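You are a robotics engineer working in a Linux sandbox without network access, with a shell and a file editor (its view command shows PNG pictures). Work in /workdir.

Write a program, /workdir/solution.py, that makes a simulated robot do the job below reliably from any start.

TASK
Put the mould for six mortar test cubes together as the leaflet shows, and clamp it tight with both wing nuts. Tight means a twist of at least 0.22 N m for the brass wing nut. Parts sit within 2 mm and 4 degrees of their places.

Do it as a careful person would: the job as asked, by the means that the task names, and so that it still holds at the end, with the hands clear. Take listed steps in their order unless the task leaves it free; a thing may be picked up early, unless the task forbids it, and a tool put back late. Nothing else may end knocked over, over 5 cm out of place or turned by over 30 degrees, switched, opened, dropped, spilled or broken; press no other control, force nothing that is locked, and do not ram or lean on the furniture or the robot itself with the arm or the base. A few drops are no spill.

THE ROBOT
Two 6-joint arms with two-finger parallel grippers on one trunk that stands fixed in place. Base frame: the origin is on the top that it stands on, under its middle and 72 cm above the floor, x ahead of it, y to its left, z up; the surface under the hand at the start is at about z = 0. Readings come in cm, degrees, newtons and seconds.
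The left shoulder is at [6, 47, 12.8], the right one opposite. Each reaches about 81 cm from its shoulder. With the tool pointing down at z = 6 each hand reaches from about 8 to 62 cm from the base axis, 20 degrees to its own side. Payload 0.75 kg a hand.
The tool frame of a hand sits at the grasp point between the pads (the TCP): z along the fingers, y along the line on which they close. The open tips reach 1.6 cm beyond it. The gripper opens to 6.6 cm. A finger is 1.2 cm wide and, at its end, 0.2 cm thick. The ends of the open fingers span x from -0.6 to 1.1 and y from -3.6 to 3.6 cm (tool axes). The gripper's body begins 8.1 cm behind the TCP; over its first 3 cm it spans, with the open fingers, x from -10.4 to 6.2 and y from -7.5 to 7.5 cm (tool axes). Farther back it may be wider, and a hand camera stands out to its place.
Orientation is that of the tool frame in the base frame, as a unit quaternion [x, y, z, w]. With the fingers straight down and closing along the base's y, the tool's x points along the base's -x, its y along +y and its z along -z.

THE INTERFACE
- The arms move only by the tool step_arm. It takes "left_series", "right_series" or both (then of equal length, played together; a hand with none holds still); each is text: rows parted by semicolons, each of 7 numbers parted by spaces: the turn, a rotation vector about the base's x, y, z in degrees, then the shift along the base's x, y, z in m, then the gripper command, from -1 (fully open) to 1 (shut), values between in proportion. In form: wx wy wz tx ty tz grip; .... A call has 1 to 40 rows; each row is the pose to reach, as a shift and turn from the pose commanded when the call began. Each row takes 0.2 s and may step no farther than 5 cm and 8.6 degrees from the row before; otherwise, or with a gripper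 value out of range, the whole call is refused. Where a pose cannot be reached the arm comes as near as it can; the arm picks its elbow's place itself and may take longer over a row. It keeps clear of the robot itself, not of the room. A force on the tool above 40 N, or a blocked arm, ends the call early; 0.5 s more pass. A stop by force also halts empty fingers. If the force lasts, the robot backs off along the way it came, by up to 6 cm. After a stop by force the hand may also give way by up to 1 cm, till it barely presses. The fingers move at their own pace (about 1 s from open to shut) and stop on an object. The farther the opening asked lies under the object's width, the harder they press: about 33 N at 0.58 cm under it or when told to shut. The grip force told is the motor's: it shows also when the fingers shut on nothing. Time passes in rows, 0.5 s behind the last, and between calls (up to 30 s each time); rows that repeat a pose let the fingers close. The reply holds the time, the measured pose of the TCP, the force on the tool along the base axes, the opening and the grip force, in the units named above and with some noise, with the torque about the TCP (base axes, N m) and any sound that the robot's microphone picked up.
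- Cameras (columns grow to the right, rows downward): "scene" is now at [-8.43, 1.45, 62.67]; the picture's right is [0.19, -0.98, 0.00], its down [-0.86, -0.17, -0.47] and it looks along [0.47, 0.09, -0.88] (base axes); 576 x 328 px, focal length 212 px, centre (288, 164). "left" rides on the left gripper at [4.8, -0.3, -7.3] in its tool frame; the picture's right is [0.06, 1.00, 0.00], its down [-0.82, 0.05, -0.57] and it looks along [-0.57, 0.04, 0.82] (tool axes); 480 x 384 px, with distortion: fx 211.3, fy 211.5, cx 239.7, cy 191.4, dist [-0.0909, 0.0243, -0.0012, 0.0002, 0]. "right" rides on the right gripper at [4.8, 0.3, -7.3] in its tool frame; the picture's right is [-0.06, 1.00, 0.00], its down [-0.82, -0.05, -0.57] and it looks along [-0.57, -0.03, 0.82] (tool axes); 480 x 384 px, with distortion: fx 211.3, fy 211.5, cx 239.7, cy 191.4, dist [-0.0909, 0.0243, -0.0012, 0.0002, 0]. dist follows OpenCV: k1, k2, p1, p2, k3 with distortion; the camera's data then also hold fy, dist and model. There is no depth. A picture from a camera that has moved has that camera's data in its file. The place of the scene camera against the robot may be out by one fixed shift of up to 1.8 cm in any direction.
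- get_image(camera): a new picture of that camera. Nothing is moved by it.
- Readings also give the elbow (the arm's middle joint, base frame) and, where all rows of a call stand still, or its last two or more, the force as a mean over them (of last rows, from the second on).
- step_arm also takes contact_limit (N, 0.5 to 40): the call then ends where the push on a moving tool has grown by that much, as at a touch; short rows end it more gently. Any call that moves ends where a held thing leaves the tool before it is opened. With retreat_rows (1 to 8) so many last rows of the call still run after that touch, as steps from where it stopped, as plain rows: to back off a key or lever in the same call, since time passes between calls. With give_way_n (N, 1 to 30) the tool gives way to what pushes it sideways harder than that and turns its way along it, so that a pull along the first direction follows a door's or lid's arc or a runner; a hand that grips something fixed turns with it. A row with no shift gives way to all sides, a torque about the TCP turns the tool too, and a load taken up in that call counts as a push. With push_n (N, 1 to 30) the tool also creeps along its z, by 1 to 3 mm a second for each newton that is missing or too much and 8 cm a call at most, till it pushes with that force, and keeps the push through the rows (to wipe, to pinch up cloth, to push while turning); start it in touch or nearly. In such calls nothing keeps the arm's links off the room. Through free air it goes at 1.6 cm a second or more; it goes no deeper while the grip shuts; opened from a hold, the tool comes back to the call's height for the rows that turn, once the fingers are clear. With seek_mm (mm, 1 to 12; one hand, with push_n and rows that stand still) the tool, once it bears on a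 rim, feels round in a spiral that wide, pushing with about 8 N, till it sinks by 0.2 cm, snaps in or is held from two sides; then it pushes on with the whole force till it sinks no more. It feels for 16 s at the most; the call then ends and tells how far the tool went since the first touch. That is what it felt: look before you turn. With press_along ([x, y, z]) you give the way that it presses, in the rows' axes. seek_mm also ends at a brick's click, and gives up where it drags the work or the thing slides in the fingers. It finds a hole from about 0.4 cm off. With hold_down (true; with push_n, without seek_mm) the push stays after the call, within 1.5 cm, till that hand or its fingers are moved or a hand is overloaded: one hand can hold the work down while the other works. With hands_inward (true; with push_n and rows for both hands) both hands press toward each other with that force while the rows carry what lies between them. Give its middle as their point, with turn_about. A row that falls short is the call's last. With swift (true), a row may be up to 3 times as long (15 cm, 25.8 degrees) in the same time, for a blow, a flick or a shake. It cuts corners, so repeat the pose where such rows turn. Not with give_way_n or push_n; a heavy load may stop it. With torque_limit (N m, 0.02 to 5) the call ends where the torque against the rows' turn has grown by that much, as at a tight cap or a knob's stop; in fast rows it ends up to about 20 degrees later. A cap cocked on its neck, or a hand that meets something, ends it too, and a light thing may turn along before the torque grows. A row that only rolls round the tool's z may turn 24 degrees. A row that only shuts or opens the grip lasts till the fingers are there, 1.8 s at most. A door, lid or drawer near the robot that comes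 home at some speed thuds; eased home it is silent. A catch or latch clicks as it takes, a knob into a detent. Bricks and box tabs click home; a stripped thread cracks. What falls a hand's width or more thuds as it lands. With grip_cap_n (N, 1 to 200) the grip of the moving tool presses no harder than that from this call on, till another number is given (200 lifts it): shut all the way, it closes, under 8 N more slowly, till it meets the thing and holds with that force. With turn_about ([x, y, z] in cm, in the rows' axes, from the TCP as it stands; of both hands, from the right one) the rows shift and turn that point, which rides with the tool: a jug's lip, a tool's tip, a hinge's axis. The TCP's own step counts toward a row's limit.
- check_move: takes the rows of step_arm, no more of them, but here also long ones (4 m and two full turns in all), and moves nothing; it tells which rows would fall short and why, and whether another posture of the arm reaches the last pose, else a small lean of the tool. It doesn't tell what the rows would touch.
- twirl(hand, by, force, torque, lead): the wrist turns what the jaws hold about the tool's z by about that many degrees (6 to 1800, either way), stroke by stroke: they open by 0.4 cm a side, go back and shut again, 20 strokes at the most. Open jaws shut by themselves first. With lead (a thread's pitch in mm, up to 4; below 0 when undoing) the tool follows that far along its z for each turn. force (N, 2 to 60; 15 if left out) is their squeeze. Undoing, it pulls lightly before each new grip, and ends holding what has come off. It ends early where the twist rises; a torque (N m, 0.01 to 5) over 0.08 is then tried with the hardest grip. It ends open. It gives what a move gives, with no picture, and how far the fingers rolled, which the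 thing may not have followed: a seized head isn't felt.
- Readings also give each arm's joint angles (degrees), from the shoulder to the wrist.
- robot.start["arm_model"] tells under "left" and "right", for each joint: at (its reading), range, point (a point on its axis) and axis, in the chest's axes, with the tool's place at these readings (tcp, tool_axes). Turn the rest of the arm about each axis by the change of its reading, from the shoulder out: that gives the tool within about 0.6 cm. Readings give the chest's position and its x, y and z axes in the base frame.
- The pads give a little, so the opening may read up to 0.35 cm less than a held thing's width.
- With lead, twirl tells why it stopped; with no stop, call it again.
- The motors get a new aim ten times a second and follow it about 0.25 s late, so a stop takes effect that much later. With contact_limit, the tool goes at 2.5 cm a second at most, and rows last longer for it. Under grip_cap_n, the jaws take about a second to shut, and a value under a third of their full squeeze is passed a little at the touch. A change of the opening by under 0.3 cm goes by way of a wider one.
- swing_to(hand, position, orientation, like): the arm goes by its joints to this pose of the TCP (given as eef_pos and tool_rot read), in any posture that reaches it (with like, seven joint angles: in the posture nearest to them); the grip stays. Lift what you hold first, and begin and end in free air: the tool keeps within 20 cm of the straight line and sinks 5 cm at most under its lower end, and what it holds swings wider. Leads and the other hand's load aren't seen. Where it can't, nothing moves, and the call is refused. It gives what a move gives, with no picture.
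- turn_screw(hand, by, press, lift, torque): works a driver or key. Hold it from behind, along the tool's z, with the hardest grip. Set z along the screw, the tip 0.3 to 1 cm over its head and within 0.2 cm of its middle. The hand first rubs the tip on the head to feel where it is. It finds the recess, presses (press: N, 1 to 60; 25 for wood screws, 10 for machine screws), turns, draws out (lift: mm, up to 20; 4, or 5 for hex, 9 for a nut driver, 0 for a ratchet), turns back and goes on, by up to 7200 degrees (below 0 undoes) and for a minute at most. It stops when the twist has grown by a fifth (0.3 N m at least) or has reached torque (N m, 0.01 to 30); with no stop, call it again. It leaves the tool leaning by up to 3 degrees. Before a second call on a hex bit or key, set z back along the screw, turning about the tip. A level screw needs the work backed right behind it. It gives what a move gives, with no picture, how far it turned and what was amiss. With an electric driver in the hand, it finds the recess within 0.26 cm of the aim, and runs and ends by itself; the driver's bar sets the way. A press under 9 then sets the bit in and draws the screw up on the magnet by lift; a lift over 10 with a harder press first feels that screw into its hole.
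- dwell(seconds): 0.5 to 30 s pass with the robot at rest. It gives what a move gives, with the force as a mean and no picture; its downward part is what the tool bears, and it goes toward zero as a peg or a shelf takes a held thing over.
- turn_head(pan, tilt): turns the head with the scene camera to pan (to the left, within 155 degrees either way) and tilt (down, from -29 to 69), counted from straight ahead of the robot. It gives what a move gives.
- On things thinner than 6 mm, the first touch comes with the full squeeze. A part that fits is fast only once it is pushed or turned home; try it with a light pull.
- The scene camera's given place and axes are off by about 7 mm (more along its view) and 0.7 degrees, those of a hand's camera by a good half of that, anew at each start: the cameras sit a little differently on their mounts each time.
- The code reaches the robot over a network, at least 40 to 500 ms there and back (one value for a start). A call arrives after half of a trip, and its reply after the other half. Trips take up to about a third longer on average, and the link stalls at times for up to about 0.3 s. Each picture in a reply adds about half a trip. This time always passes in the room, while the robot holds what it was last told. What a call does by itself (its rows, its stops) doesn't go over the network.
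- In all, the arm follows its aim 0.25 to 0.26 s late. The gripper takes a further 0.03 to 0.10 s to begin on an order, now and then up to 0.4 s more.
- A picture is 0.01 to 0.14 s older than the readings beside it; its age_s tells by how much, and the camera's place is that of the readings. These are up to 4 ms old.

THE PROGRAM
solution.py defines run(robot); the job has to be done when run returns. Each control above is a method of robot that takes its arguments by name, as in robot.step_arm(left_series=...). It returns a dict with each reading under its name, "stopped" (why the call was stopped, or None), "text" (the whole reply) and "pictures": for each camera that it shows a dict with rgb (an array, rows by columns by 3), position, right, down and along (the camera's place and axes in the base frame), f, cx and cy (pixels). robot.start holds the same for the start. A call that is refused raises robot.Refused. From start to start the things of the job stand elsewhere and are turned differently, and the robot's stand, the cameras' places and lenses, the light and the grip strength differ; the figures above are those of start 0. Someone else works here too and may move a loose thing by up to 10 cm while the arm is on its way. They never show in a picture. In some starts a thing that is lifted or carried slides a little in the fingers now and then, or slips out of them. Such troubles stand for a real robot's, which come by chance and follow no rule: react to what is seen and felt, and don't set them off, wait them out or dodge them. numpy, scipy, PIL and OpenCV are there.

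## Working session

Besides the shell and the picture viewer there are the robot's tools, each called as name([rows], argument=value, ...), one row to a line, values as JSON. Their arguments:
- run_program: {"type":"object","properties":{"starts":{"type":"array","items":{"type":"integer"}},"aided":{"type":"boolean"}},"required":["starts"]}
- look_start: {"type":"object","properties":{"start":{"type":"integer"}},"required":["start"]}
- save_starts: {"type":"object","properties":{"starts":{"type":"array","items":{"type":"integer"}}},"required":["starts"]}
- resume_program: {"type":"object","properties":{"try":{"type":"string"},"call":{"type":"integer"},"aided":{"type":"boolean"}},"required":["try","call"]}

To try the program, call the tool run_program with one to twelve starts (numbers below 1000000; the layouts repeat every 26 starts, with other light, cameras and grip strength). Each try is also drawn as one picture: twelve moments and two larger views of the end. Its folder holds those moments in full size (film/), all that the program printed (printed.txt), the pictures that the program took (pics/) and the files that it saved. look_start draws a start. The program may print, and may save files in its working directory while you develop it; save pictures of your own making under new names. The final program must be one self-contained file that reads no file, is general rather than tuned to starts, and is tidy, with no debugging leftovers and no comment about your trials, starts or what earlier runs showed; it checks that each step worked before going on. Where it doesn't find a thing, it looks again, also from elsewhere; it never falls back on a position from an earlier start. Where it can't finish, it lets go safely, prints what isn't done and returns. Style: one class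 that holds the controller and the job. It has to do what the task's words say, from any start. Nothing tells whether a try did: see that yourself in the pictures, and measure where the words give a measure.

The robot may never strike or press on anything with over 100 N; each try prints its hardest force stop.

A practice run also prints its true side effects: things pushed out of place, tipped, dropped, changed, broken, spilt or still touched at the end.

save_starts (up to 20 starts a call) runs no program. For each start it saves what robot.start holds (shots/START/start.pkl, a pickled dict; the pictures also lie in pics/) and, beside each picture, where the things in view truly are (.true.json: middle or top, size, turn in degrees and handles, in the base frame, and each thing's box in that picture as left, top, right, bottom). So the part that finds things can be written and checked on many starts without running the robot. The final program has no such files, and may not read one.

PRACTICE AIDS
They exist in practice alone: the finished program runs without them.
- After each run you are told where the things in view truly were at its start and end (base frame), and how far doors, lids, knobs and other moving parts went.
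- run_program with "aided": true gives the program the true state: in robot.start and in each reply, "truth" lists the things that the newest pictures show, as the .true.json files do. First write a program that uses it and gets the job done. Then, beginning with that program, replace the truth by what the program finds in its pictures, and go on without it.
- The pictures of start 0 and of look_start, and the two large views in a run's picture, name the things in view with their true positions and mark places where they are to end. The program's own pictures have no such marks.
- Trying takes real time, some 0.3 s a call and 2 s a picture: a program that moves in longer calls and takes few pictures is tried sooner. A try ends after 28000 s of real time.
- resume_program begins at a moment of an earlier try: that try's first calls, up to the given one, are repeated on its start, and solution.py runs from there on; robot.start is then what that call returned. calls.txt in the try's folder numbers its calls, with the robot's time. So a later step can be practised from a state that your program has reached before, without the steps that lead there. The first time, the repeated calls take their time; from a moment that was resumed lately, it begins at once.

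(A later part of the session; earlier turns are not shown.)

```bash
cd /workdir; ls -R runs/003_start0; cat runs/003_start0/calls.txt | cut -c1-200; head -c 6000 runs/003_start0/printed.txt; grep -n dict_keys -A3 runs/003_start0/printed.txt
```

```text
runs/003_start0:
calls.txt
film
film.png
pics
printed.txt
solution.py

runs/003_start0/film:
00_0s.png
01_0s.png
02_6s.png
03_6s.png
04_6s.png
05_12s.png
06_12s.png
07_16s.png
08_16s.png
09_16s.png
10_16s.png
11_16s.png

runs/003_start0/pics:
000_left.json
000_left.png
000_right.json
000_right.png
000_scene.json
000_scene.png
003_left.json
003_left.png
006_left.json
006_left.png
008_left.json
008_left.png
010_left.json
010_left.png
013_left.json
013_left.png
016_scene.json
016_scene.png
1 1.8 s step_arm
2 4.2 s step_arm
3 4.3 s get_image
4 6.0 s step_arm
5 6.0 s get_image
6 7.9 s step_arm
7 8.0 s get_image
8 10.1 s step_arm
9 10.2 s get_image
10 12.0 s step_arm
11 12.1 s get_image
12 14.4 s step_arm
13 15.8 s turn_head
14 15.9 s get_image
/workdir/runs/003_start0 ['.link', 'solution.py', 'printed.txt', 'pics'] ['Refused', '_answer', '_n', 'start']
True
[{'name': 'mould base', 'centre': [27.7, 5.7, 4.1], 'size': [27.0, 16.4, 8.1], 'yaw': -86.0, 'tilt': 0, 'foot_top_z': [0.0, 8.1]}, {'name': 'outer mould wall', 'centre': [23.7, 33.4, 2.5], 'size': [24.0, 1.2, 5.0], 'yaw': -95.0, 'tilt': 0, 'foot_top_z': [0.0, 5.0]}, {'name': 'outer mould wall', 'centre': [28.0, 35.4, 2.5], 'size': [24.0, 1.2, 5.0], 'yaw': -93.0, 'tilt': 0, 'foot_top_z': [0.0, 5.0]}, {'name': 'middle mould wall', 'centre': [36.3, 34.4, 2.5], 'size': [19.0, 1.2, 5.0], 'yaw': -87.0, 'tilt': 0, 'foot_top_z': [0.0, 5.0]}, {'name': 'mould partition', 'centre': [19.2, -13.7, 2.9], 'size': [0.6, 5.5, 5.0], 'yaw': -90.0, 'tilt': 0, 'foot_top_z': [0.4, 5.4]}, {'name':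 'mould partition', 'centre': [19.2, -17.9, 2.9], 'size': [0.6, 5.5, 5.0], 'yaw': -90.0, 'tilt': 0, 'foot_top_z': [0.4, 5.4]}, {'name': 'mould partition', 'centre': [19.2, -22.1, 2.9], 'size': [0.6, 5.5, 5.0], 'yaw': -90.0, 'tilt': 0, 'foot_top_z': [0.4, 5.4]}, {'name': 'mould partition', 'centre': [19.2, -26.3, 2.9], 'size': [0.6, 5.5, 5.0], 'yaw': -90.0, 'tilt': 0, 'foot_top_z': [0.4, 5.4]}, {'name': 'mould partition', 'centre': [27.8, -13.7, 2.9], 'size': [0.6, 5.5, 5.0], 'yaw': -90.0, 'tilt': 0, 'foot_top_z': [0.4, 5.4]}, {'name': 'mould partition', 'centre': [27.8, -17.9, 2.9], 'size': [0.6, 5.5, 5.0], 'yaw': -90.0, 'tilt': 0, 'foot_top_z': [0.4, 5.4]}, {'name': 'mould partition', 'centre': [27.8, -22.1, 2.9], 'size': [0.6, 5.5, 5.0], 'yaw': -90.0, 'tilt': 0, 'foot_top_z': [0.4, 5.4]}, {'name': 'mould partition', 'centre': [27.8, -26.3, 2.9], 'size': [0.6, 5.5, 5.0], 'yaw': -90.0, 'tilt': 0, 'foot_top_z': [0.4, 5.4]}, {'name': 'mould yoke', 'centre': [16.0, -32.6, 0.9], 'size': [2.4, 15.2, 1.8], 'yaw': -95.0, 'tilt': 0, 'foot_top_z': [0.0, 1.8]}, {'name': 'mould yoke', 'centre': [33.3, -36.9, 0.9], 'size': [2.4, 15.2, 1.8], 'yaw': -66.0, 'tilt': 0, 'foot_top_z': [0.0, 1.8]}, {'name': 'brass wing nut', 'centre': [12.1, 17.9, 1.2], 'size': [4.0, 1.6, 2.3], 'yaw': -114.0, 'tilt': 0, 'foot_top_z': [0.0, 2.3]}, {'name': 'brass wing nut', 'centre': [12.4, 34.5, 1.2], 'size': [4.0, 1.6, 2.3], 'yaw': -118.0, 'tilt': 0, 'foot_top_z': [0.0, 2.3]}]
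[30. 25. 25.] [0. 1. 0. 0.] 1.9849388599395752 []
clock: 1.8
left_eef_pos: [30.26, 24.7, 24.76]
left_tool_rot: [-0.002, 1.0, 0.004, -0.005]
left_contact_force: [10.5, -10.9, 4.8]
left_wrist_torque: [0.04, -0.08, 0.01]
left_opening: 6.62
left_grip_force: 0.0
left_joint angles: [42.6, -5.1, 0.0, 92.2, 0.0, 93.7, 42.7]
left_elbow: [8.4, 44.66, 43.2]
right_eef_pos: [33.46, -11.56, 23.0]
right_tool_rot: [0.0, 1.0, -0.005, -0.003]
right_contact_force: [1.2, 1.5, 1.9]
right_wrist_torque: [-0.32, 0.16, 0.0]
right_opening: 6.6
right_grip_force: 0.1
right_joint angles: [52.2, 18.9, 0.0, 64.0, 0.0, 97.9, 52.1]
right_elbow: [15.44, -34.78, 39.33]
left joints allow a turn about the tool's z of: [210.0, -130.0]
chest position: [0.01, 0.03, 12.8]
chest axes: [[1.0, 0.0, 0.0], [0.0, 1.0, 0.0], [0.0, 0.0, 1.0]]
head pan, tilt: [10.9, 61.7]
[33. 42. 28.] [0.    0.954 0.    0.301] 2.3323569297790527 []
clock: 4.2
left_eef_pos: [33.02, 41.92, 28.18]
left_tool_rot: [0.001, 0.956, -0.002, 0.294]
left_contact_force: [8.6, -5.8, 8.2]
left_wrist_torque: [0.16, 0.41, 0.13]
left_opening: 6.62
left_grip_force: 0.1
left_joint angles: [17.6, -36.7, 0.0, 118.5, -10.5, 65.5, 19.1]
left_elbow: [-6.65, 51.01, 40.41]
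right_eef_pos: [33.47, -11.55, 23.0]
right_tool_rot: [0.0, 1.0, -0.005, -0.003]
right_contact_force: [1.1, 1.4, 1.3]
right_wrist_torque: [-0.28, 0.12, -0.01]
right_opening: 6.6
right_grip_force: 0.0
right_joint angles: [52.2, 18.9, 0.0, 64.0, 0.0, 97.8, 52.1]
right_elbow: [15.44, -34.78, 39.33]
left joints allow a turn about the tool's z of: [190.0, -150.0]
chest position: [0.01, 0.03, 12.8]
chest axes: [[1.0, 0.0, 0.0], [0.0, 1.0, 0.0], [0.0, 0.0, 1.0]]
head pan, tilt: [10.9, 61.7]
dict_keys(['stopped', 'text', 'taken', 'truth', 'pictures']) taken
[38. 48. 30.] [0.    0.94  0.    0.342] 1.4175798892974854 []
clock: 6.0
left_eef_pos: [37.56, 48.05, 30.18]
left_tool_rot: [0.002, 0.941, -0.007, 0.337]
left_contact_force: [-9.7, -2.7, -5.3]
left_wrist_torque: [0.04, 0.49, 0.0]
left_opening: 6.62
left_grip_force: 0.1
left_joint angles: [-4.0, -31.9, 0.0, 113.9, 4.0, 58.8, -5.2]
left_elbow: [-4.81, 46.39, 41.43]
right_eef_pos: [33.47, -11.55, 23.0]
right_tool_rot: [0.0, 1.0, -0.005, -0.003]
right_contact_force: [0.5, 0.1, 1.5]
right_wrist_torque: [-0.26, 0.07, 0.01]
right_opening: 6.6
right_grip_force: 0.2
right_joint angles: [52.2, 18.9, 0.0, 64.0, 0.0, 97.8, 52.1]
right_elbow: [15.44, -34.78, 39.33]
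left joints allow a turn about the tool's z of: [170.0, -180.0]
chest position: [0.01, 0.03, 12.8]
chest axes: [[1.0, 0.0, 0.0], [0.0, 1.0, 0.0], [0.0, 0.0, 1.0]]
head pan, tilt: [10.9, 61.7]
[38. 48. 18.] [0.    0.94  0.    0.342] 1.6087727546691895 []
clock: 7.9
left_eef_pos: [37.66, 48.08, 18.72]
left_tool_rot: [0.0, 0.939, -0.006, 0.344]
left_contact_force: [-2.3, 0.6, 6.8]
left_wrist_torque: [0.0, 0.53, 0.01]
left_opening: 6.62
left_grip_force: 0.1
left_joint angles: [-4.1, -30.7, 0.0, 135.5, 5.8, 35.3, -7.7]
left_elbow: [-4.3, 46.1, 41.57]
right_eef_pos: [33.48, -11.55, 22.99]
right_tool_rot: [0.0, 1.0, -0.005, -0.003]
right_contact_force: [1.5, 0.9, 0.3]
right_wrist_torque: [-0.2, 0.06, 0.04]
right_opening: 6.6
right_grip_force: 0.0
right_joint angles: [52.2, 18.9, 0.0, 64.0, 0.0, 97.8, 52.1]
right_elbow: [15.44, -34.78, 39.33]
left joints allow a turn about the tool's z of: [160.0, -180.0]
chest position: [0.01, 0.03, 12.8]
chest axes: [[1.0, 0.0, 0.0], [0.0, 1.0, 0.0], [0.0, 0.0, 1.0]]
head pan, tilt: [10.9, 61.7]
[38. 35. 18.] [0.    0.94  0.    0.342] 2.0491909980773926 []
clock: 10.1
left_eef_pos: [37.64, 35.25, 18.29]
left_tool_rot: [0.003, 0.939, -0.006, 0.343]
left_contact_force: [-8.1, 7.8, -3.9]
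left_wrist_torque: [-0.34, -0.23, -0.17]
left_opening: 6.62
left_grip_force: 0.1
lef48:dict_keys(['stopped', 'text', 'taken', 'truth', 'pictures']) taken
49-[38. 48. 30.] [0.    0.94  0.    0.342] 1.4175798892974854 []
50-clock: 6.0
51-left_eef_pos: [37.56, 48.05, 30.18]
```

View /workdir/runs/003_start0/film.png

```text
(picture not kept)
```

```bash
cd /workdir; python3 -c "
import cv2,numpy as np
ims=[cv2.imread(f'runs/003_start0/pics/{i:03d}_left.png')[::-1,::-1] for i in (3,6,8,10,13,0)]
cv2.imwrite('pics/b.png',np.vstack([np.hstack(ims[i:i+3]) for i in range(0,6,3)]))
"
```

```text
(no output)
```

View /workdir/pics/b.png

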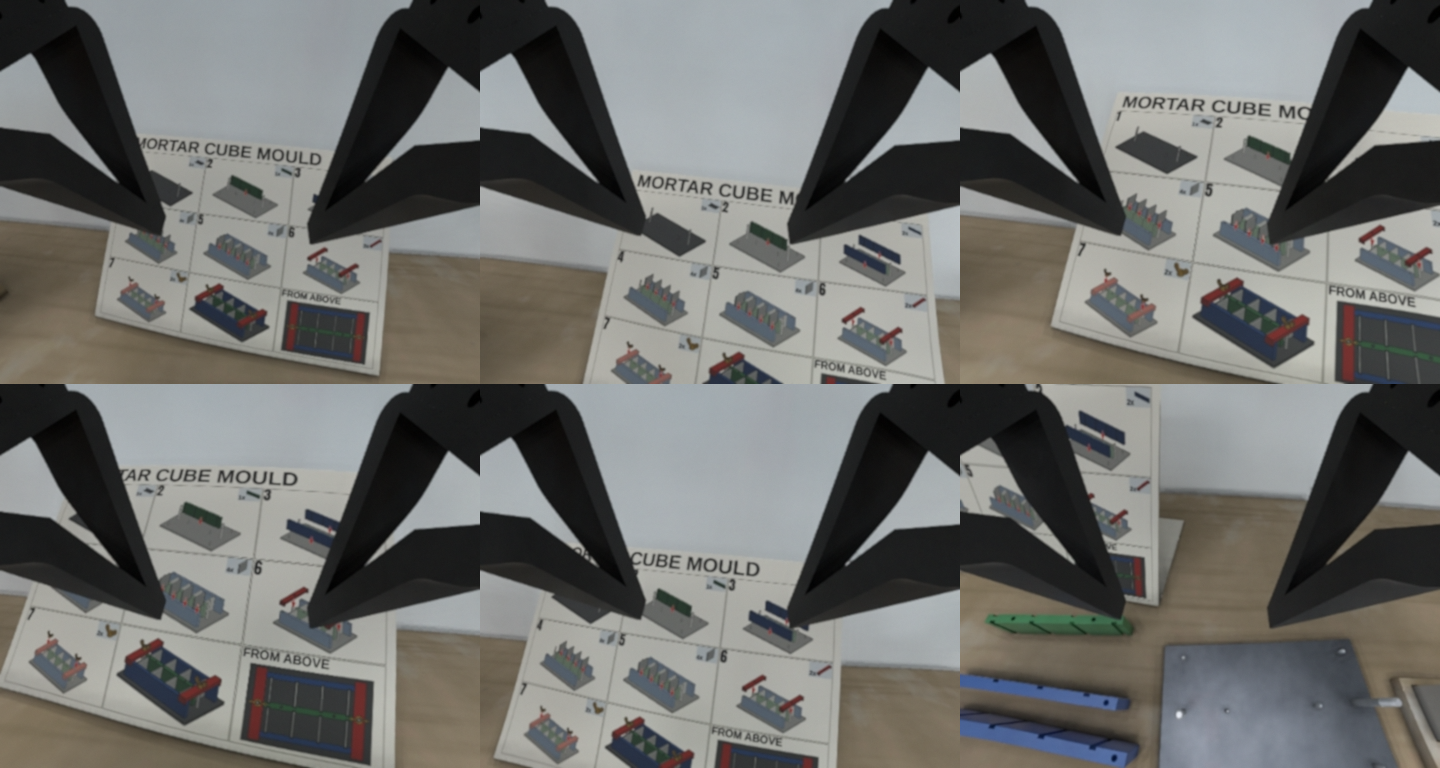

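```bash
cd /workdir; python3 -c "
import cv2,numpy as np,pickle
for i in range(40):
    s=pickle.load(open(f'shots/{i}/start.pkl','rb'))
    o=[]
    for c in ('left','right','scene'):
        g=cv2.cvtColor(s['pictures'][c]['rgb'],cv2.COLOR_RGB2GRAY).astype(float)
        b=cv2.GaussianBlur(g,(0,0),1.5)
        gm=np.hypot(cv2.Sobel(g,-1,1,0),cv2.Sobel(g,-1,0,1)); gb=np.hypot(cv2.Sobel(b,-1,1,0),cv2.Sobel(b,-1,0,1))
        m=gb>np.percentile(gb,98)
        o.append('%s sharp %.2f mean %.0f f %.1f %.1f'%(c,gm[m].max()/gb[m].max(),g.mean(),s['pictures'][c]['f'],s['pictures'][c]['cx']))
    print(i,o,s['pictures']['left']['dist'], s['left_opening'])
"
```

```text
0 ['left sharp 1.63 mean 93 f 211.3 239.7', 'right sharp 2.07 mean 97 f 211.3 239.7', 'scene sharp 2.64 mean 118 f 212.1 288.0'] [-0.0909  0.0243 -0.0012  0.0002  0.    ] 6.62
1 ['left sharp 1.95 mean 109 f 211.3 239.7', 'right sharp 2.22 mean 107 f 211.3 239.7', 'scene sharp 3.07 mean 112 f 199.6 288.0'] [-0.0909  0.0243 -0.0012  0.0002  0.    ] 6.59
2 ['left sharp 2.21 mean 117 f 211.3 239.7', 'right sharp 2.02 mean 116 f 211.3 239.7', 'scene sharp 2.83 mean 110 f 272.3 288.0'] [-0.0909  0.0243 -0.0012  0.0002  0.    ] 6.61
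3 ['left sharp 2.33 mean 101 f 211.3 239.7', 'right sharp 2.14 mean 114 f 211.3 239.7', 'scene sharp 2.36 mean 118 f 238.2 288.0'] [-0.0909  0.0243 -0.0012  0.0002  0.    ] 6.6
4 ['left sharp 2.01 mean 101 f 211.3 239.7', 'right sharp 2.17 mean 131 f 211.3 239.7', 'scene sharp 2.70 mean 131 f 201.7 288.0'] [-0.0909  0.0243 -0.0012  0.0002  0.    ] 6.59
5 ['left sharp 2.19 mean 100 f 211.3 239.7', 'right sharp 2.45 mean 116 f 211.3 239.7', 'scene sharp 2.43 mean 116 f 229.9 288.0'] [-0.0909  0.0243 -0.0012  0.0002  0.    ] 6.61
6 ['left sharp 1.82 mean 101 f 211.3 239.7', 'right sharp 2.17 mean 97 f 211.3 239.7', 'scene sharp 2.61 mean 127 f 223.6 288.0'] [-0.0909  0.0243 -0.0012  0.0002  0.    ] 6.6
7 ['left sharp 2.11 mean 92 f 211.3 239.7', 'right sharp 1.65 mean 102 f 211.3 239.7', 'scene sharp 2.66 mean 100 f 268.0 288.0'] [-0.0909  0.0243 -0.0012  0.0002  0.    ] 6.61
8 ['left sharp 2.24 mean 124 f 211.3 239.7', 'right sharp 2.18 mean 90 f 211.3 239.7', 'scene sharp 2.63 mean 120 f 260.6 288.0'] [-0.0909  0.0243 -0.0012  0.0002  0.    ] 6.61
9 ['left sharp 2.21 mean 101 f 211.3 239.7', 'right sharp 1.78 mean 106 f 211.3 239.7', 'scene sharp 2.66 mean 117 f 258.0 288.0'] [-0.0909  0.0243 -0.0012  0.0002  0.    ] 6.61
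10 ['left sharp 1.92 mean 98 f 211.3 239.7', 'right sharp 1.74 mean 91 f 211.3 239.7', 'scene sharp 3.15 mean 112 f 205.6 288.0'] [-0.0909  0.0243 -0.0012  0.0002  0.    ] 6.61
11 ['left sharp 1.60 mean 100 f 211.3 239.7', 'right sharp 2.42 mean 119 f 211.3 239.7', 'scene sharp 2.44 mean 140 f 207.9 288.0'] [-0.0909  0.0243 -0.0012  0.0002  0.    ] 6.57
12 ['left sharp 1.90 mean 100 f 211.3 239.7', 'right sharp 2.07 mean 103 f 211.3 239.7', 'scene sharp 2.85 mean 126 f 201.8 288.0'] [-0.0909  0.0243 -0.0012  0.0002  0.    ] 6.6
13 ['left sharp 2.13 mean 121 f 211.3 239.7', 'right sharp 1.79 mean 123 f 211.3 239.7', 'scene sharp 2.74 mean 135 f 267.7 288.0'] [-0.0909  0.0243 -0.0012  0.0002  0.    ] 6.6
14 ['left sharp 2.08 mean 121 f 211.3 239.7', 'right sharp 2.06 mean 107 f 211.3 239.7', 'scene sharp 2.28 mean 116 f 248.9 288.0'] [-0.0909  0.0243 -0.0012  0.0002  0.    ] 6.61
15 ['left sharp 2.12 mean 140 f 211.3 239.7', 'right sharp 1.94 mean 127 f 211.3 239.7', 'scene sharp 2.23 mean 134 f 214.6 288.0'] [-0.0909  0.0243 -0.0012  0.0002  0.    ] 6.58
16 ['left sharp 1.89 mean 116 f 211.3 239.7', 'right sharp 1.94 mean 128 f 211.3 239.7', 'scene sharp 2.86 mean 133 f 211.9 288.0'] [-0.0909  0.0243 -0.0012  0.0002  0.    ] 6.6
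17 ['left sharp 2.05 mean 96 f 211.3 239.7', 'right sharp 2.20 mean 101 f 211.3 239.7', 'scene sharp 2.35 mean 122 f 197.5 288.0'] [-0.0909  0.0243 -0.0012  0.0002  0.    ] 6.62
18 ['left sharp 1.67 mean 99 f 211.3 239.7', 'right sharp 2.14 mean 100 f 211.3 239.7', 'scene sharp 2.66 mean 118 f 202.0 288.0'] [-0.0909  0.0243 -0.0012  0.0002  0.    ] 6.57
19 ['left sharp 2.31 mean 122 f 211.3 239.7', 'right sharp 1.91 mean 107 f 211.3 239.7', 'scene sharp 2.88 mean 113 f 241.2 288.0'] [-0.0909  0.0243 -0.0012  0.0002  0.    ] 6.6
20 ['left sharp 2.17 mean 103 f 211.3 239.7', 'right sharp 2.25 mean 125 f 211.3 239.7', 'scene sharp 2.92 mean 124 f 252.3 288.0'] [-0.0909  0.0243 -0.0012  0.0002  0.    ] 6.6
21 ['left sharp 2.35 mean 100 f 211.3 239.7', 'right sharp 2.46 mean 107 f 211.3 239.7', 'scene sharp 2.84 mean 110 f 222.2 288.0'] [-0.0909  0.0243 -0.0012  0.0002  0.    ] 6.61
22 ['left sharp 2.25 mean 115 f 211.3 239.7', 'right sharp 1.97 mean 119 f 211.3 239.7', 'scene sharp 2.22 mean 122 f 260.8 288.0'] [-0.0909  0.0243 -0.0012  0.0002  0.    ] 6.63
23 ['left sharp 2.20 mean 120 f 211.3 239.7', 'right sharp 2.37 mean 110 f 211.3 239.7', 'scene sharp 2.32 mean 148 f 205.8 288.0'] [-0.0909  0.0243 -0.0012  0.0002  0.    ] 6.62
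24 ['left sharp 2.07 mean 149 f 211.3 239.7', 'right sharp 2.03 mean 106 f 211.3 239.7', 'scene sharp 2.25 mean 128 f 261.6 288.0'] [-0.0909  0.0243 -0.0012  0.0002  0.    ] 6.61
25 ['left sharp 2.32 mean 102 f 211.3 239.7', 'right sharp 2.19 mean 101 f 211.3 239.7', 'scene sharp 2.36 mean 124 f 236.1 288.0'] [-0.0909  0.0243 -0.0012  0.0002  0.    ] 6.64
26 ['left sharp 2.25 mean 100 f 211.3 239.7', 'right sharp 1.96 mean 106 f 211.3 239.7', 'scene sharp 2.33 mean 117 f 218.1 288.0'] [-0.0909  0.0243 -0.0012  0.0002  0.    ] 6.59
27 ['left sharp 2.29 mean 93 f 211.3 239.7', 'right sharp 2.12 mean 89 f 211.3 239.7', 'scene sharp 3.30 mean 104 f 208.7 288.0'] [-0.0909  0.0243 -0.0012  0.0002  0.    ] 6.58
28 ['left sharp 1.62 mean 91 f 211.3 239.7', 'right sharp 2.26 mean 101 f 211.3 239.7', 'scene sharp 2.65 mean 120 f 234.2 288.0'] [-0.0909  0.0243 -0.0012  0.0002  0.    ] 6.6
29 ['left sharp 1.60 mean 100 f 211.3 239.7', 'right sharp 1.82 mean 102 f 211.3 239.7', 'scene sharp 2.88 mean 128 f 233.7 288.0'] [-0.0909  0.0243 -0.0012  0.0002  0.    ] 6.62
30 ['left sharp 2.41 mean 98 f 211.3 239.7', 'right sharp 2.16 mean 100 f 211.3 239.7', 'scene sharp 3.05 mean 107 f 256.0 288.0'] [-0.0909  0.0243 -0.0012  0.0002  0.    ] 6.59
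31 ['left sharp 1.64 mean 104 f 211.3 239.7', 'right sharp 2.11 mean 98 f 211.3 239.7', 'scene sharp 2.41 mean 118 f 209.1 288.0'] [-0.0909  0.0243 -0.0012  0.0002  0.    ] 6.6
32 ['left sharp 2.08 mean 109 f 211.3 239.7', 'right sharp 2.27 mean 101 f 211.3 239.7', 'scene sharp 2.11 mean 115 f 243.8 288.0'] [-0.0909  0.0243 -0.0012  0.0002  0.    ] 6.59
33 ['left sharp 2.11 mean 94 f 211.3 239.7', 'right sharp 2.19 mean 99 f 211.3 239.7', 'scene sharp 2.85 mean 107 f 221.2 288.0'] [-0.0909  0.0243 -0.0012  0.0002  0.    ] 6.59
34 ['left sharp 2.13 mean 88 f 211.3 239.7', 'right sharp 2.04 mean 101 f 211.3 239.7', 'scene sharp 3.07 mean 105 f 227.0 288.0'] [-0.0909  0.0243 -0.0012  0.0002  0.    ] 6.61
35 ['left sharp 1.96 mean 107 f 211.3 239.7', 'right sharp 1.95 mean 118 f 211.3 239.7', 'scene sharp 2.52 mean 123 f 250.4 288.0'] [-0.0909  0.0243 -0.0012  0.0002  0.    ] 6.63
36 ['left sharp 2.12 mean 96 f 211.3 239.7', 'right sharp 2.18 mean 114 f 211.3 239.7', 'scene sharp 2.74 mean 114 f 241.0 288.0'] [-0.0909  0.0243 -0.0012  0.0002  0.    ] 6.62
37 ['left sharp 2.16 mean 105 f 211.3 239.7', 'right sharp 1.67 mean 97 f 211.3 239.7', 'scene sharp 2.71 mean 111 f 259.0 288.0'] [-0.0909  0.0243 -0.0012  0.0002  0.    ] 6.57
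38 ['left sharp 2.08 mean 100 f 211.3 239.7', 'right sharp 2.01 mean 86 f 211.3 239.7', 'scene sharp 2.32 mean 112 f 226.7 288.0'] [-0.0909  0.0243 -0.0012  0.0002  0.    ] 6.62
39 ['left sharp 1.79 mean 116 f 211.3 239.7', 'right sharp 1.59 mean 124 f 211.3 239.7', 'scene sharp 2.18 mean 136 f 232.6 288.0'] [-0.0909  0.0243 -0.0012  0.0002  0.    ] 6.61
```

```bash
cd /workdir; cat > dev/lib0.py <<'EOF'
import numpy as np, pickle, os, sys, time
from scipy.spatial.transform import Rotation as R
DOWN=R.from_quat([0,1,0,0])
def ori(yaw,pitch=0,roll=0): return R.from_euler('z',yaw,degrees=True)*R.from_euler('y',-pitch,degrees=True)*R.from_euler('x',roll,degrees=True)*DOWN
class Dev:
    def __init__(s,robot):
        s.r=robot; st=robot.start; s.last=st
        s.cmd={h:[np.array(st[h+'_eef_pos']),R.from_quat(st[h+'_tool_rot'])] for h in('left','right')}
        s.g={'left':-1,'right':-1}
        s.log=[]; s.truth=st.get('truth')
    def move(s,h,p,r=None,g=None,step=2.5,hold=1,quiet=True,**kw):
        p=np.array(p,float); r=s.cmd[h][1] if r is None else r
        g=s.g[h] if g is None else g; s.g[h]=g
        dp=p-s.cmd[h][0]; w=(r*s.cmd[h][1].inv()).as_rotvec(degrees=True)
        n=int(max(np.linalg.norm(dp)/step,np.linalg.norm(w)/6))+1
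        rows=[np.r_[w*k/n,dp/100*k/n,g] for k in range(1,n+1)]+[np.r_[w,dp/100,g]]*hold
        o=s.r.step_arm(**{h+'_series':';'.join(' '.join('%.5f'%v for v in r_) for r_ in rows)},**kw)
        s.cmd[h]=[p,r]; s.last=o
        e=(R.from_quat(o[h+'_tool_rot'])*r.inv()).as_rotvec(degrees=True)
        print('t%.1f'%o['clock'],h,'cmd',p.round(2),'err',(np.array(o[h+'_eef_pos'])-p).round(2),e.round(1),'F',o[h+'_contact_force'],'T',o[h+'_wrist_torque'],'op',o[h+'_opening'],o[h+'_grip_force'],o['stopped'])
        if not quiet: print(o['text'])
        return o
    def pic(s,c,tag=''):
        o=s.r.get_image(camera=c)
        s.truth=o.get('truth')
        s.log.append(dict(cam=c,tag=tag,pic=o['pictures'][c],truth=s.truth,read={k:v for k,v in s.last.items() if k not in('pictures','text','truth')}))
        return o
    def save(s): pickle.dump(s.log,open('log.pkl','wb'))
EOF
cat > solution.py <<'EOF'
import sys; sys.path.insert(0,'/workdir/dev')
from lib0 import *
def run(robot):
    d=Dev(robot)
    d.move('left',[30,30,25],ori(0,35))
    d.pic('left')
    L=[t for t in d.truth if 'leaflet' in t['name']][0]; print(L)
    c=np.array(L['centre']); yaw=L['yaw']+90
    Rz=R.from_euler('z',yaw,degrees=True)
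    for z,back in((19,7),(12,9.5)):
        for y in (8,0,-8):
            d.move('left',c*[1,1,0]+Rz.apply([-back,y if z==19 else -y,z]),ori(yaw,35)); d.pic('left','leaf')
    d.move('left',[35,30,20],ori(0,20))
    for p,yaw in (([35,30,12],0),([30,20,9],0),([30,36,9],0),([25,28,10],0),([35,20,10],90),([37,36,10],90),([35,22,10],-90),([17,22,8],0),([15.5,22,4],0),([17,15,9],0),([15.5,8,4],0),([17,8,12],0),([30,0,17],0),([33,6,11],0),([33,-8,11],0),([30,0,14],-90),([30,5,14],-90),([25,25,22],0)):
        d.move('left',p,ori(yaw)); d.pic('left')
    for p,yaw in (([30,-25,14],0),([33,-25,9],0),([26,-25,9],0),([28,-25,10],90),([28,-20,10],90),([33,-38,10],0),([32,-38,5],0),([30,-38,6],90),([30,-36,12],0),([30,-10,14],0),([30,-3,14],90)):
        d.move('right',p,ori(yaw)); d.pic('right')
    for g in (-0.5,0,0.5,0.8,1):
        d.move('right',[30,-3,14],ori(90),g=g,hold=5); d.pic('right')
    d.save()
EOF
```

```text
(no output)
```

run_program(starts=[21], aided=true)

```text
start 21: the program crashed; ended at 3 s after 2 calls; force stops 0; side effects: none; picture: runs/004_start21/film.png
truly, at the start (base frame, cm): mould base middle [30.1, -1.1, 4.1], turned -91.0 degrees; outer mould wall middle [29.6, 29.9, 2.5], turned -88.0 degrees; outer mould wall middle [41.7, 28.6, 2.5], turned -86.0 degrees; middle mould wall middle [36.9, 26.7, 2.5], turned -87.0 degrees; mould partition middle [24.2, -18.7, 2.9], turned -90.0 degrees; mould partition middle [24.2, -22.9, 2.9], turned -90.0 degrees; mould partition middle [24.2, -27.1, 2.9], turned -90.0 degrees; mould partition middle [24.2, -31.3, 2.9], turned -90.0 degrees; mould partition middle [32.8, -18.7, 2.9], turned -90.0 degrees; mould partition middle [32.8, -22.9, 2.9], turned -90.0 degrees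; mould partition middle [32.8, -27.1, 2.9], turned -90.0 degrees; mould partition middle [32.8, -31.3, 2.9], turned -90.0 degrees; mould yoke middle [29.6, -38.3, 0.9], turned -89.0 degrees; mould yoke middle [36.0, -45.0, 0.9], turned -109.0 degrees; brass wing nut middle [14.1, 8.3, 1.2], turned -108.0 degrees; brass wing nut middle [14.0, 22.2, 1.2], turned -60.0 degrees
truly, at the end (base frame, cm): mould base middle [30.1, -1.1, 4.1], turned -91.0 degrees; outer mould wall middle [29.6, 29.9, 2.5], turned -88.0 degrees; outer mould wall middle [41.7, 28.6, 2.5], turned -86.0 degrees; middle mould wall middle [36.9, 26.7, 2.5], turned -87.0 degrees; mould partition middle [24.2, -18.7, 2.9], turned -90.0 degrees; mould partition middle [24.2, -22.9, 2.9], turned -90.0 degrees; mould partition middle [24.2, -27.1, 2.9], turned -90.0 degrees; mould partition middle [24.2, -31.3, 2.9], turned -90.0 degrees; mould partition middle [32.8, -18.7, 2.9], turned -90.0 degrees; mould partition middle [32.8, -22.9, 2.9], turned -90.0 degrees; mould partition middle [32.8, -27.1, 2.9], turned -90.0 degrees; mould partition middle [32.8, -31.3, 2.9], turned -90.0 degrees; mould yoke middle [29.6, -38.3, 0.9], turned -89.0 degrees; mould yoke middle [36.0, -45.0, 0.9], turned -109.0 degrees; brass wing nut middle [14.1, 8.3, 1.2], turned -108.0 degrees; brass wing nut middle [14.0, 22.2, 1.2], turned -60.0 degrees
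t3.0 left cmd [30. 30. 25.] err [-0.11 -0.15  0.45] [-0.1  0.6 -0.5] F [5.7, -9.2, 6.5] T [0.22, 0.37, 0.17] op 6.61 0.1 None
Traceback (most recent call last):
  File "solution.py", line 7, in run
    L=[t for t in d.truth if 'leaflet' in t['name']][0]; print(L)
      ~~~~~~~~~~~~~~~~~~~~~~~~~~~~~~~~~~~~~~~~~~~~~~^^^
IndexError: list index out of range
```

```bash
cd /workdir; cat > solution.py <<'EOF'
import sys; sys.path.insert(0,'/workdir/dev')
from lib0 import *
def run(robot):
    d=Dev(robot)
    if abs(robot.start['truth'][0]['centre'][1]-5.7)<0.1:
        d.move('left',[30,30,25],ori(0,35))
        c=np.array([53,41.3,13.3]); yaw=-7
        Rz=R.from_euler('z',yaw,degrees=True)
        for z,back in((20,6),(12,8.5)):
            for y in (8,0,-8):
                d.move('left',c*[1,1,0]+Rz.apply([-back,y if z==20 else -y,z]),ori(yaw,35)); d.pic('left','leaf')
        d.move('left',[35,30,20],ori(0,20))
        d.save(); return
    for p,yaw in (([35,30,12],0),([30,20,9],0),([30,36,9],0),([25,28,10],0),([35,20,10],90),([37,36,10],90),([35,22,10],-90),([17,22,8],0),([15.5,22,4.5],0),([17,15,9],0),([15.5,8,4.5],0),([17,8,12],0),([30,0,17],0),([33,6,11],0),([33,-8,11],0),([30,0,14],-90),([30,5,14],-90),([25,25,22],0)):
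        d.move('left',p,ori(yaw)); d.pic('left')
    for p,yaw in (([30,-25,14],0),([33,-25,9],0),([26,-25,9],0),([28,-25,10],90),([28,-20,10],90),([33,-38,10],0),([32,-38,5],0),([30,-38,6],90),([30,-36,12],0),([30,-10,14],0),([30,-3,14],90)):
        d.move('right',p,ori(yaw)); d.pic('right')
    for g in (-0.5,0,0.5,0.8,1):
        d.move('right',[30,-3,14],ori(90),g=g,hold=5); d.pic('right')
    d.save()
EOF
```

```text
(no output)
```

run_program(starts=[26,21], aided=true)

```text
start 26: the program ran to its end; ended at 18 s after 14 calls; force stops 0; side effects: none; picture: runs/005_start26/film.png
truly, at the start (base frame, cm): mould base middle [27.7, 5.7, 4.1], turned -86.0 degrees; outer mould wall middle [23.7, 33.4, 2.5], turned -95.0 degrees; outer mould wall middle [28.0, 35.4, 2.5], turned -93.0 degrees; middle mould wall middle [36.3, 34.4, 2.5], turned -87.0 degrees; mould partition middle [19.2, -13.7, 2.9], turned -90.0 degrees; mould partition middle [19.2, -17.9, 2.9], turned -90.0 degrees; mould partition middle [19.2, -22.1, 2.9], turned -90.0 degrees; mould partition middle [19.2, -26.3, 2.9], turned -90.0 degrees; mould partition middle [27.8, -13.7, 2.9], turned -90.0 degrees; mould partition middle [27.8, -17.9, 2.9], turned -90.0 degrees; mould partition middle [27.8, -22.1, 2.9], turned -90.0 degrees; mould partition middle [27.8, -26.3, 2.9], turned -90.0 degrees; mould yoke middle [16.0, -32.6, 0.9], turned -95.0 degrees; mould yoke middle [33.3, -36.9, 0.9], turned -66.0 degrees; brass wing nut middle [12.1, 17.9, 1.2], turned -114.0 degrees; brass wing nut middle [12.4, 34.5, 1.2], turned -118.0 degrees
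truly, at the end (base frame, cm): mould base middle [27.7, 5.7, 4.1], turned -86.0 degrees; outer mould wall middle [23.7, 33.4, 2.5], turned -95.0 degrees; outer mould wall middle [28.0, 35.4, 2.5], turned -93.0 degrees; middle mould wall middle [36.3, 34.4, 2.5], turned -87.0 degrees; mould partition middle [19.2, -13.7, 2.9], turned -90.0 degrees; mould partition middle [19.2, -17.9, 2.9], turned -90.0 degrees; mould partition middle [19.2, -22.1, 2.9], turned -90.0 degrees; mould partition middle [19.2, -26.3, 2.9], turned -90.0 degrees; mould partition middle [27.8, -13.7, 2.9], turned -90.0 degrees; mould partition middle [27.8, -17.9, 2.9], turned -90.0 degrees; mould partition middle [27.8, -22.1, 2.9], turned -90.0 degrees; mould partition middle [27.8, -26.3, 2.9], turned -90.0 degrees; mould yoke middle [16.0, -32.6, 0.9], turned -95.0 degrees; mould yoke middle [33.3, -36.9, 0.9], turned -66.0 degrees; brass wing nut middle [12.1, 17.9, 1.2], turned -114.0 degrees; brass wing nut middle [12.4, 34.5, 1.2], turned -118.0 degrees
t2.2 left cmd [30. 30. 25.] err [ 0.1  -0.01 -0.12] [ 0.2  0.4 -0.4] F [7.8, -8.6, 6.7] T [0.27, 0.36, 0.2] op 6.59 0.1 None
t5.3 left cmd [48.02 49.97 20.  ] err [-0.69 -0.11  0.1 ] [-0.9  0.3 -0.7] F [-11.9, -2.5, -1.6] T [-0.01, 0.4, -0.1] op 6.59 0.0 None
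t7.2 left cmd [47.04 42.03 20.  ] err [ 0.14  0.19 -0.61] [-0.8  1.4 -0.5] F [12.2, 0.5, 3.1] T [-0.02, 0.49, -0.01] op 6.59 0.0 None
t9.0 left cmd [46.07 34.09 20.  ] err [-0.21  0.41  0.06] [-0.7  0.2 -0.4] F [-8.2, 4.5, -5.8] T [-0.26, -0.38, -0.07] op 6.59 0.0 None
t10.9 left cmd [43.59 34.4  12.  ] err [-0.1   0.2   0.83] [-0.8 -0.4 -0.3] F [0.7, 1.6, 7.2] T [0.16, 0.4, 0.14] op 6.59 0.1 None
t12.8 left cmd [44.56 42.34 12.  ] err [-0.14 -0.07 -0.35] [-0.8  1.  -0.7] F [6.5, -2.2, -4.0] T [0.03, -0.12, -0.01] op 6.59 0.1 None
t14.7 left cmd [45.54 50.28 12.  ] err [-0.47 -0.16  0.45] [-0.9 -0.1 -0.7] F [-10.4, -4.1, -1.6] T [0.2, -0.38, 0.17] op 6.59 0.0 None
t17.8 left cmd [35. 30. 20.] err [-0.17  0.32  0.24] [-0.7 -0.2 -0.2] F [-6.9, 8.0, -5.2] T [-0.32, -0.29, -0.05] op 6.59 0.0 None

start 21: the program ran to its end; ended at 97 s after 68 calls; force stops 0; side effects: none; picture: runs/005_start21/film.png
truly, at the start (base frame, cm): mould base middle [30.1, -1.1, 4.1], turned -91.0 degrees; outer mould wall middle [29.6, 29.9, 2.5], turned -88.0 degrees; outer mould wall middle [41.7, 28.6, 2.5], turned -86.0 degrees; middle mould wall middle [36.9, 26.7, 2.5], turned -87.0 degrees; mould partition middle [24.2, -18.7, 2.9], turned -90.0 degrees; mould partition middle [24.2, -22.9, 2.9], turned -90.0 degrees; mould partition middle [24.2, -27.1, 2.9], turned -90.0 degrees; mould partition middle [24.2, -31.3, 2.9], turned -90.0 degrees; mould partition middle [32.8, -18.7, 2.9], turned -90.0 degrees; mould partition middle [32.8, -22.9, 2.9], turned -90.0 degrees; mould partition middle [32.8, -27.1, 2.9], turned -90.0 degrees; mould partition middle [32.8, -31.3, 2.9], turned -90.0 degrees; mould yoke middle [29.6, -38.3, 0.9], turned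 -89.0 degrees; mould yoke middle [36.0, -45.0, 0.9], turned -109.0 degrees; brass wing nut middle [14.1, 8.3, 1.2], turned -108.0 degrees; brass wing nut middle [14.0, 22.2, 1.2], turned -60.0 degrees
truly, at the end (base frame, cm): mould base middle [30.1, -1.1, 4.1], turned -91.0 degrees; outer mould wall middle [29.6, 29.9, 2.5], turned -88.0 degrees; outer mould wall middle [41.7, 28.6, 2.5], turned -86.0 degrees; middle mould wall middle [36.9, 26.7, 2.5], turned -87.0 degrees; mould partition middle [24.2, -18.7, 2.9], turned -90.0 degrees; mould partition middle [24.2, -22.9, 2.9], turned -90.0 degrees; mould partition middle [24.2, -27.1, 2.9], turned -90.0 degrees; mould partition middle [24.2, -31.3, 2.9], turned -90.0 degrees; mould partition middle [32.8, -18.7, 2.9], turned -90.0 degrees; mould partition middle [32.8, -22.9, 2.9], turned -90.0 degrees; mould partition middle [32.8, -27.1, 2.9], turned -90.0 degrees; mould partition middle [32.8, -31.3, 2.9], turned -90.0 degrees; mould yoke middle [29.6, -38.3, 0.9], turned -89.0 degrees; mould yoke middle [36.0, -45.0, 0.9], turned -109.0 degrees; brass wing nut middle [14.1, 8.3, 1.2], turned -108.0 degrees; brass wing nut middle [14.0, 22.2, 1.2], turned -60.0 degrees
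6.61 0.0 None
t45.4 left cmd [30.  0. 14.] err [-0.16  3.66 -1.17] [2.  2.5 0.3] F [12.3, -22.1, 3.0] T [0.27, 0.28, 0.05] op 6.61 0.0 None
t47.2 left cmd [30.  5. 14.] err [-0.15  3.64 -0.8 ] [ 1.6  2.4 -0. ] F [9.9, -18.7, 1.3] T [0.33, 0.18, 0.06] op 6.61 0.0 None
t51.3 left cmd [25. 25. 22.] err [0.13 3.42 0.52] [-0.6  0.2 -0.5] F [9.6, -9.1, 3.0] T [-0.2, -0.38, -0.08] op 6.61 0.1 None
t54.0 right cmd [ 30. -25.  14.] err [-0.12 -0.11  0.52] [ 0.3 -0.6 -0.1] F [0.2, 1.3, 6.6] T [-0.25, 0.24, -0.02] op 6.6 0.1 None
t55.8 right cmd [ 33. -25.   9.] err [-0.11 -0.11  0.53] [ 0.3 -0.6  0. ] F [-0.3, 0.7, 5.3] T [-0.26, 0.2, -0.03] op 6.6 0.1 None
t57.5 right cmd [ 26. -25.   9.] err [-0.1  -0.22 -0.26] [-0.6  0.5  0.1] F [10.3, 10.0, -0.6] T [-0.11, 0.21, -0.03] op 6.6 0.0 None
t61.6 right cmd [ 28. -25.  10.] err [-0.45 -0.33  0.16] [ 0.4  0.9 -0.2] F [-9.4, -7.8, -3.5] T [0.23, -0.15, -0.06] op 6.6 0.1 None
t63.4 right cmd [ 28. -20.  10.] err [-0.36 -0.44  0.07] [ 0.2  0.9 -0.1] F [-7.9, -11.3, -3.1] T [0.31, -0.15, -0.02] op 6.6 0.0 None
t67.5 right cmd [ 33. -38.  10.] err [-0.25 -0.07 -0.2 ] [0.1 0.8 0.3] F [12.5, 5.5, 0.9] T [-0.04, 0.32, -0.01] op 6.6 0.0 None
t69.2 right cmd [ 32. -38.   5.] err [ 0.   -0.22  0.65] [ 0.6 -0.7  0.1] F [2.4, -0.9, 7.3] T [-0.12, 0.31, 0.03] op 6.6 0.0 None
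t73.3 right cmd [ 30. -38.   6.] err [-0.19 -0.14 -0.09] [ 0.2  2.  -0.3] F [11.3, 5.1, -4.5] T [0.12, -0.28, -0.04] op 6.6 0.0 None
t77.5 right cmd [ 30. -36.  12.] err [-0.38 -0.28 -0.5 ] [-0.2  1.1  0.3] F [1.9, 1.0, -8.1] T [0.05, -0.11, 0.04] op 6.6 0.0 None
t80.8 right cmd [ 30. -10.  14.] err [-0.28 -0.5  -0.03] [ 0.  -0.3  0.1] F [-8.5, -15.6, -4.8] T [0.33, -0.09, 0.01] op 6.6 0.1 None
t84.9 right cmd [30. -3. 14.] err [-0.14 -0.38 -0.17] [ 0.   0.8 -0.5] F [-11.1, -19.8, -5.7] T [0.29, -0.2, -0.03] op 6.6 0.0 None
t87.3 right cmd [30. -3. 14.] err [-0.14 -0.32 -0.14] [-0.4  1.2 -0.2] F [-9.7, -17.9, -5.7] T [0.21, -0.2, -0.01] op 4.98 0.1 None
t89.6 right cmd [30. -3. 14.] err [-0.13 -0.29 -0.14] [-0.4  1.2  0.2] F [-6.4, -11.9, -1.0] T [-0.23, 0.11, 0.02] op 3.31 0.1 None
t91.9 right cmd [30. -3. 14.] err [-0.11 -0.24 -0.2 ] [-0.2  1.1  0.2] F [2.6, 1.6, 3.5] T [-0.26, 0.14, 0.02] op 1.67 0.1 None
t94.2 right cmd [30. -3. 14.] err [-0.12 -0.24 -0.23] [-0.3  1.1  0.2] F [-0.6, -1.4, 2.2] T [-0.29, 0.12, 0.01] op 0.58 0.0 None
t96.6 right cmd [30. -3. 14.] err [-0.13 -0.21 -0.25] [-0.3  1.1  0.2] F [0.0, -1.5, 1.7] T [-0.26, 0.16, 0.04] op 0.0 23.7 None
```

```bash
cd /workdir; head -c 3000 runs/005_start21/printed.txt; cat > dev/mont.py <<'EOF'
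import pickle,cv2,numpy as np,sys
def mont(ims,cols,scale=1,out='/workdir/pics/b.png',labels=None):
    o=[]
    for i,im in enumerate(ims):
        im=np.ascontiguousarray(im)
        if scale!=1: im=cv2.resize(im,None,fx=scale,fy=scale,interpolation=cv2.INTER_CUBIC)
        if labels is not None: cv2.putText(im,str(labels[i]),(4,16),0,0.55,(0,255,255),1)
        o.append(im)
    while len(o)%cols: o.append(o[0]*0)
    cv2.imwrite(out,np.vstack([np.hstack(o[i:i+cols]) for i in range(0,len(o),cols)]))
if __name__=='__main__':
    L=pickle.load(open(sys.argv[1]+'/log.pkl','rb'))
    idx=eval(sys.argv[2]); 
    mont([L[i]['pic']['rgb'][::-1,::-1,::-1] for i in idx],int(sys.argv[3]),float(sys.argv[4]),out=sys.argv[5] if len(sys.argv)>5 else '/workdir/pics/b.png',labels=list(idx))
EOF
python3 dev/mont.py runs/005_start26 'range(6)' 3 1.3
```

```text
t3.0 left cmd [35. 30. 12.] err [-0.17  0.08  0.08] [0.2 0.9 0.2] F [13.1, -7.5, 1.0] T [0.28, 0.33, -0.01] op 6.61 0.1 None
t5.2 left cmd [30. 20.  9.] err [-0.45  0.62  0.77] [-0.3  0.1  0. ] F [-8.0, 9.9, -0.2] T [0.3, 0.25, -0.05] op 6.61 0.0 None
t7.7 left cmd [30. 36.  9.] err [-0.28  0.14  0.5 ] [-0.3  0.8  0. ] F [11.7, -6.1, -0.4] T [0.15, 0.16, -0.03] op 6.61 0.0 None
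t9.6 left cmd [25. 28. 10.] err [-0.39  0.41  0.56] [-0.5  0.2  0.1] F [-2.7, 4.2, -5.8] T [-0.34, -0.2, -0.01] op 6.61 0.2 None
t13.8 left cmd [35. 20. 10.] err [-0.34  0.28  0.79] [ 0.9 -1.1 -0.6] F [-11.1, 8.7, -2.9] T [-0.28, -0.3, -0.04] op 6.61 0.1 None
t16.3 left cmd [37. 36. 10.] err [-0.26  0.14  0.19] [1.5 0.5 0.2] F [13.6, -6.0, -0.3] T [0.23, 0.34, 0.01] op 6.61 0.0 None
t23.4 left cmd [35. 22. 10.] err [-0.31  0.43  0.79] [-0.4  1.7  0.2] F [-7.7, 7.8, -0.5] T [-0.04, 0.0, 0.06] op 6.61 0.2 None
t27.5 left cmd [17. 22.  8.] err [-0.07  0.37  0.51] [ 0.1  0.  -0.1] F [6.4, -11.7, -0.6] T [0.26, 0.22, 0.04] op 6.61 0.0 None
t29.1 left cmd [15.5 22.   4.5] err [-0.13  0.27  1.23] [-1.3 -0.7 -0.1] F [0.9, 0.1, 7.3] T [0.3, 0.24, 0.04] op 6.61 0.0 None
t31.0 left cmd [17. 15.  9.] err [-0.21  0.5   0.78] [-0.9 -0.5 -0.1] F [-3.1, 11.7, -2.3] T [-0.42, -0.03, 0.0] op 6.61 0.1 None
t32.9 left cmd [15.5  8.   4.5] err [-0.21  0.68  0.68] [-0.3 -0.5 -0.1] F [-2.4, 12.7, 1.7] T [0.34, 0.17, 0.04] op 6.61 0.0 None
t34.8 left cmd [17.  8. 12.] err [-0.31  0.43 -0.71] [ 1.3 -0.1 -0.1] F [-0.4, -1.5, -8.3] T [-0.38, -0.07, -0.01] op 6.61 0.1 None
t37.4 left cmd [30.  0. 17.] err [-0.25  0.39  0.55] [-0.6 -0.6  0. ] F [-12.3, 23.1, -9.2] T [-0.29, -0.3, 0.01] op 6.61 0.1 None
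t39.3 left cmd [33.  6. 11.] err [-0.27  0.23 -1.01] [ 1.1  0.7 -0.1] F [12.0, -19.2, 1.0] T [0.39, 0.17, -0.01] op 6.61 0.1 None
t41.3 left cmd [33. -8. 11.] err [-0.09  3.78  0.36] [-0.6 -0.5 -0.2] F [-7.4, 14.2, -1.2] T [-0.32, -0.17, -0.08] op 6.61 0.0 None
t45.4 left cmd [30.  0. 14.] err [-0.16  3.66 -1.17] [2.  2.5 0.3] F [12.3, -22.1, 3.0] T [0.27, 0.28, 0.05] op 6.61 0.0 None
t47.2 left cmd [30.  5. 14.] err [-0.15  3.64 -0.8 ] [ 1.6  2.4 -0. ] F [9.9, -18.7, 1.3] T [0.33, 0.18, 0.06] op 6.61 0.0 None
t51.3 left cmd [25. 25. 22.] err [0.13 3.42 0.52] [-0.6  0.2 -0.5] F [9.6, -9.1, 3.0] T [-0.2, -0.38, -0.08] op 6.61 0.1 None
t54.0 right cmd [ 30. -25.  14.] err [-0.12 -0.11  0.52] [ 0.3 -0.6 -0.1] F [0.2, 1.3, 6.6] T [-0.25, 0.24, -0.02] op 6.6 0.1 None
t55.8 right cmd [ 33. -25.   9.] err [-0.11 -0.11  0.53] [ 0.3 -0.6  0. ] F [-0.3, 0.7, 5.3] T [-0.26, 0.2, -0.03] op 6.6 0.1 None
t57.5 right cmd [ 26. -25.   9.] err [-0.1  -0.22 -0.26] [-0.6  0.5  0.1] F [10.3, 10.0, -0.6] T [-0.11, 0.21, -0.03] op 6.6 0.0 None
t61.6 right cmd [ 28. -25.  10.] err [-0.45 -0.33  0.16] [ 0.4  0.9 -0.2] F [-9.4, -7.8, -3.5] T [0.23, -0.15, -0.06] op 6.6 0.1 None
t63.4 right cmd [ 28. -20.  10.] err [-0.36 -0.44  0.07] [ 0.2  0.9 -0.1] F [-7.9, -11.3, -3.1] T [0.31, -0.15, -0.02] op 6.6 0.0 None
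t67.5 right cmd [
```

View /workdir/pics/b.png

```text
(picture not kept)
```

```bash
cd /workdir; python3 dev/mont.py runs/005_start21 'range(9)' 3 1.3 pics/a.png;  python3 dev/mont.py runs/005_start21 'range(9,18)' 3 1.3 pics/b.png; python3 dev/mont.py runs/005_start21 '[18,19,20,21,23,24,25,28,33]' 3 1.3 pics/c.png
```

```text
(no output)
```

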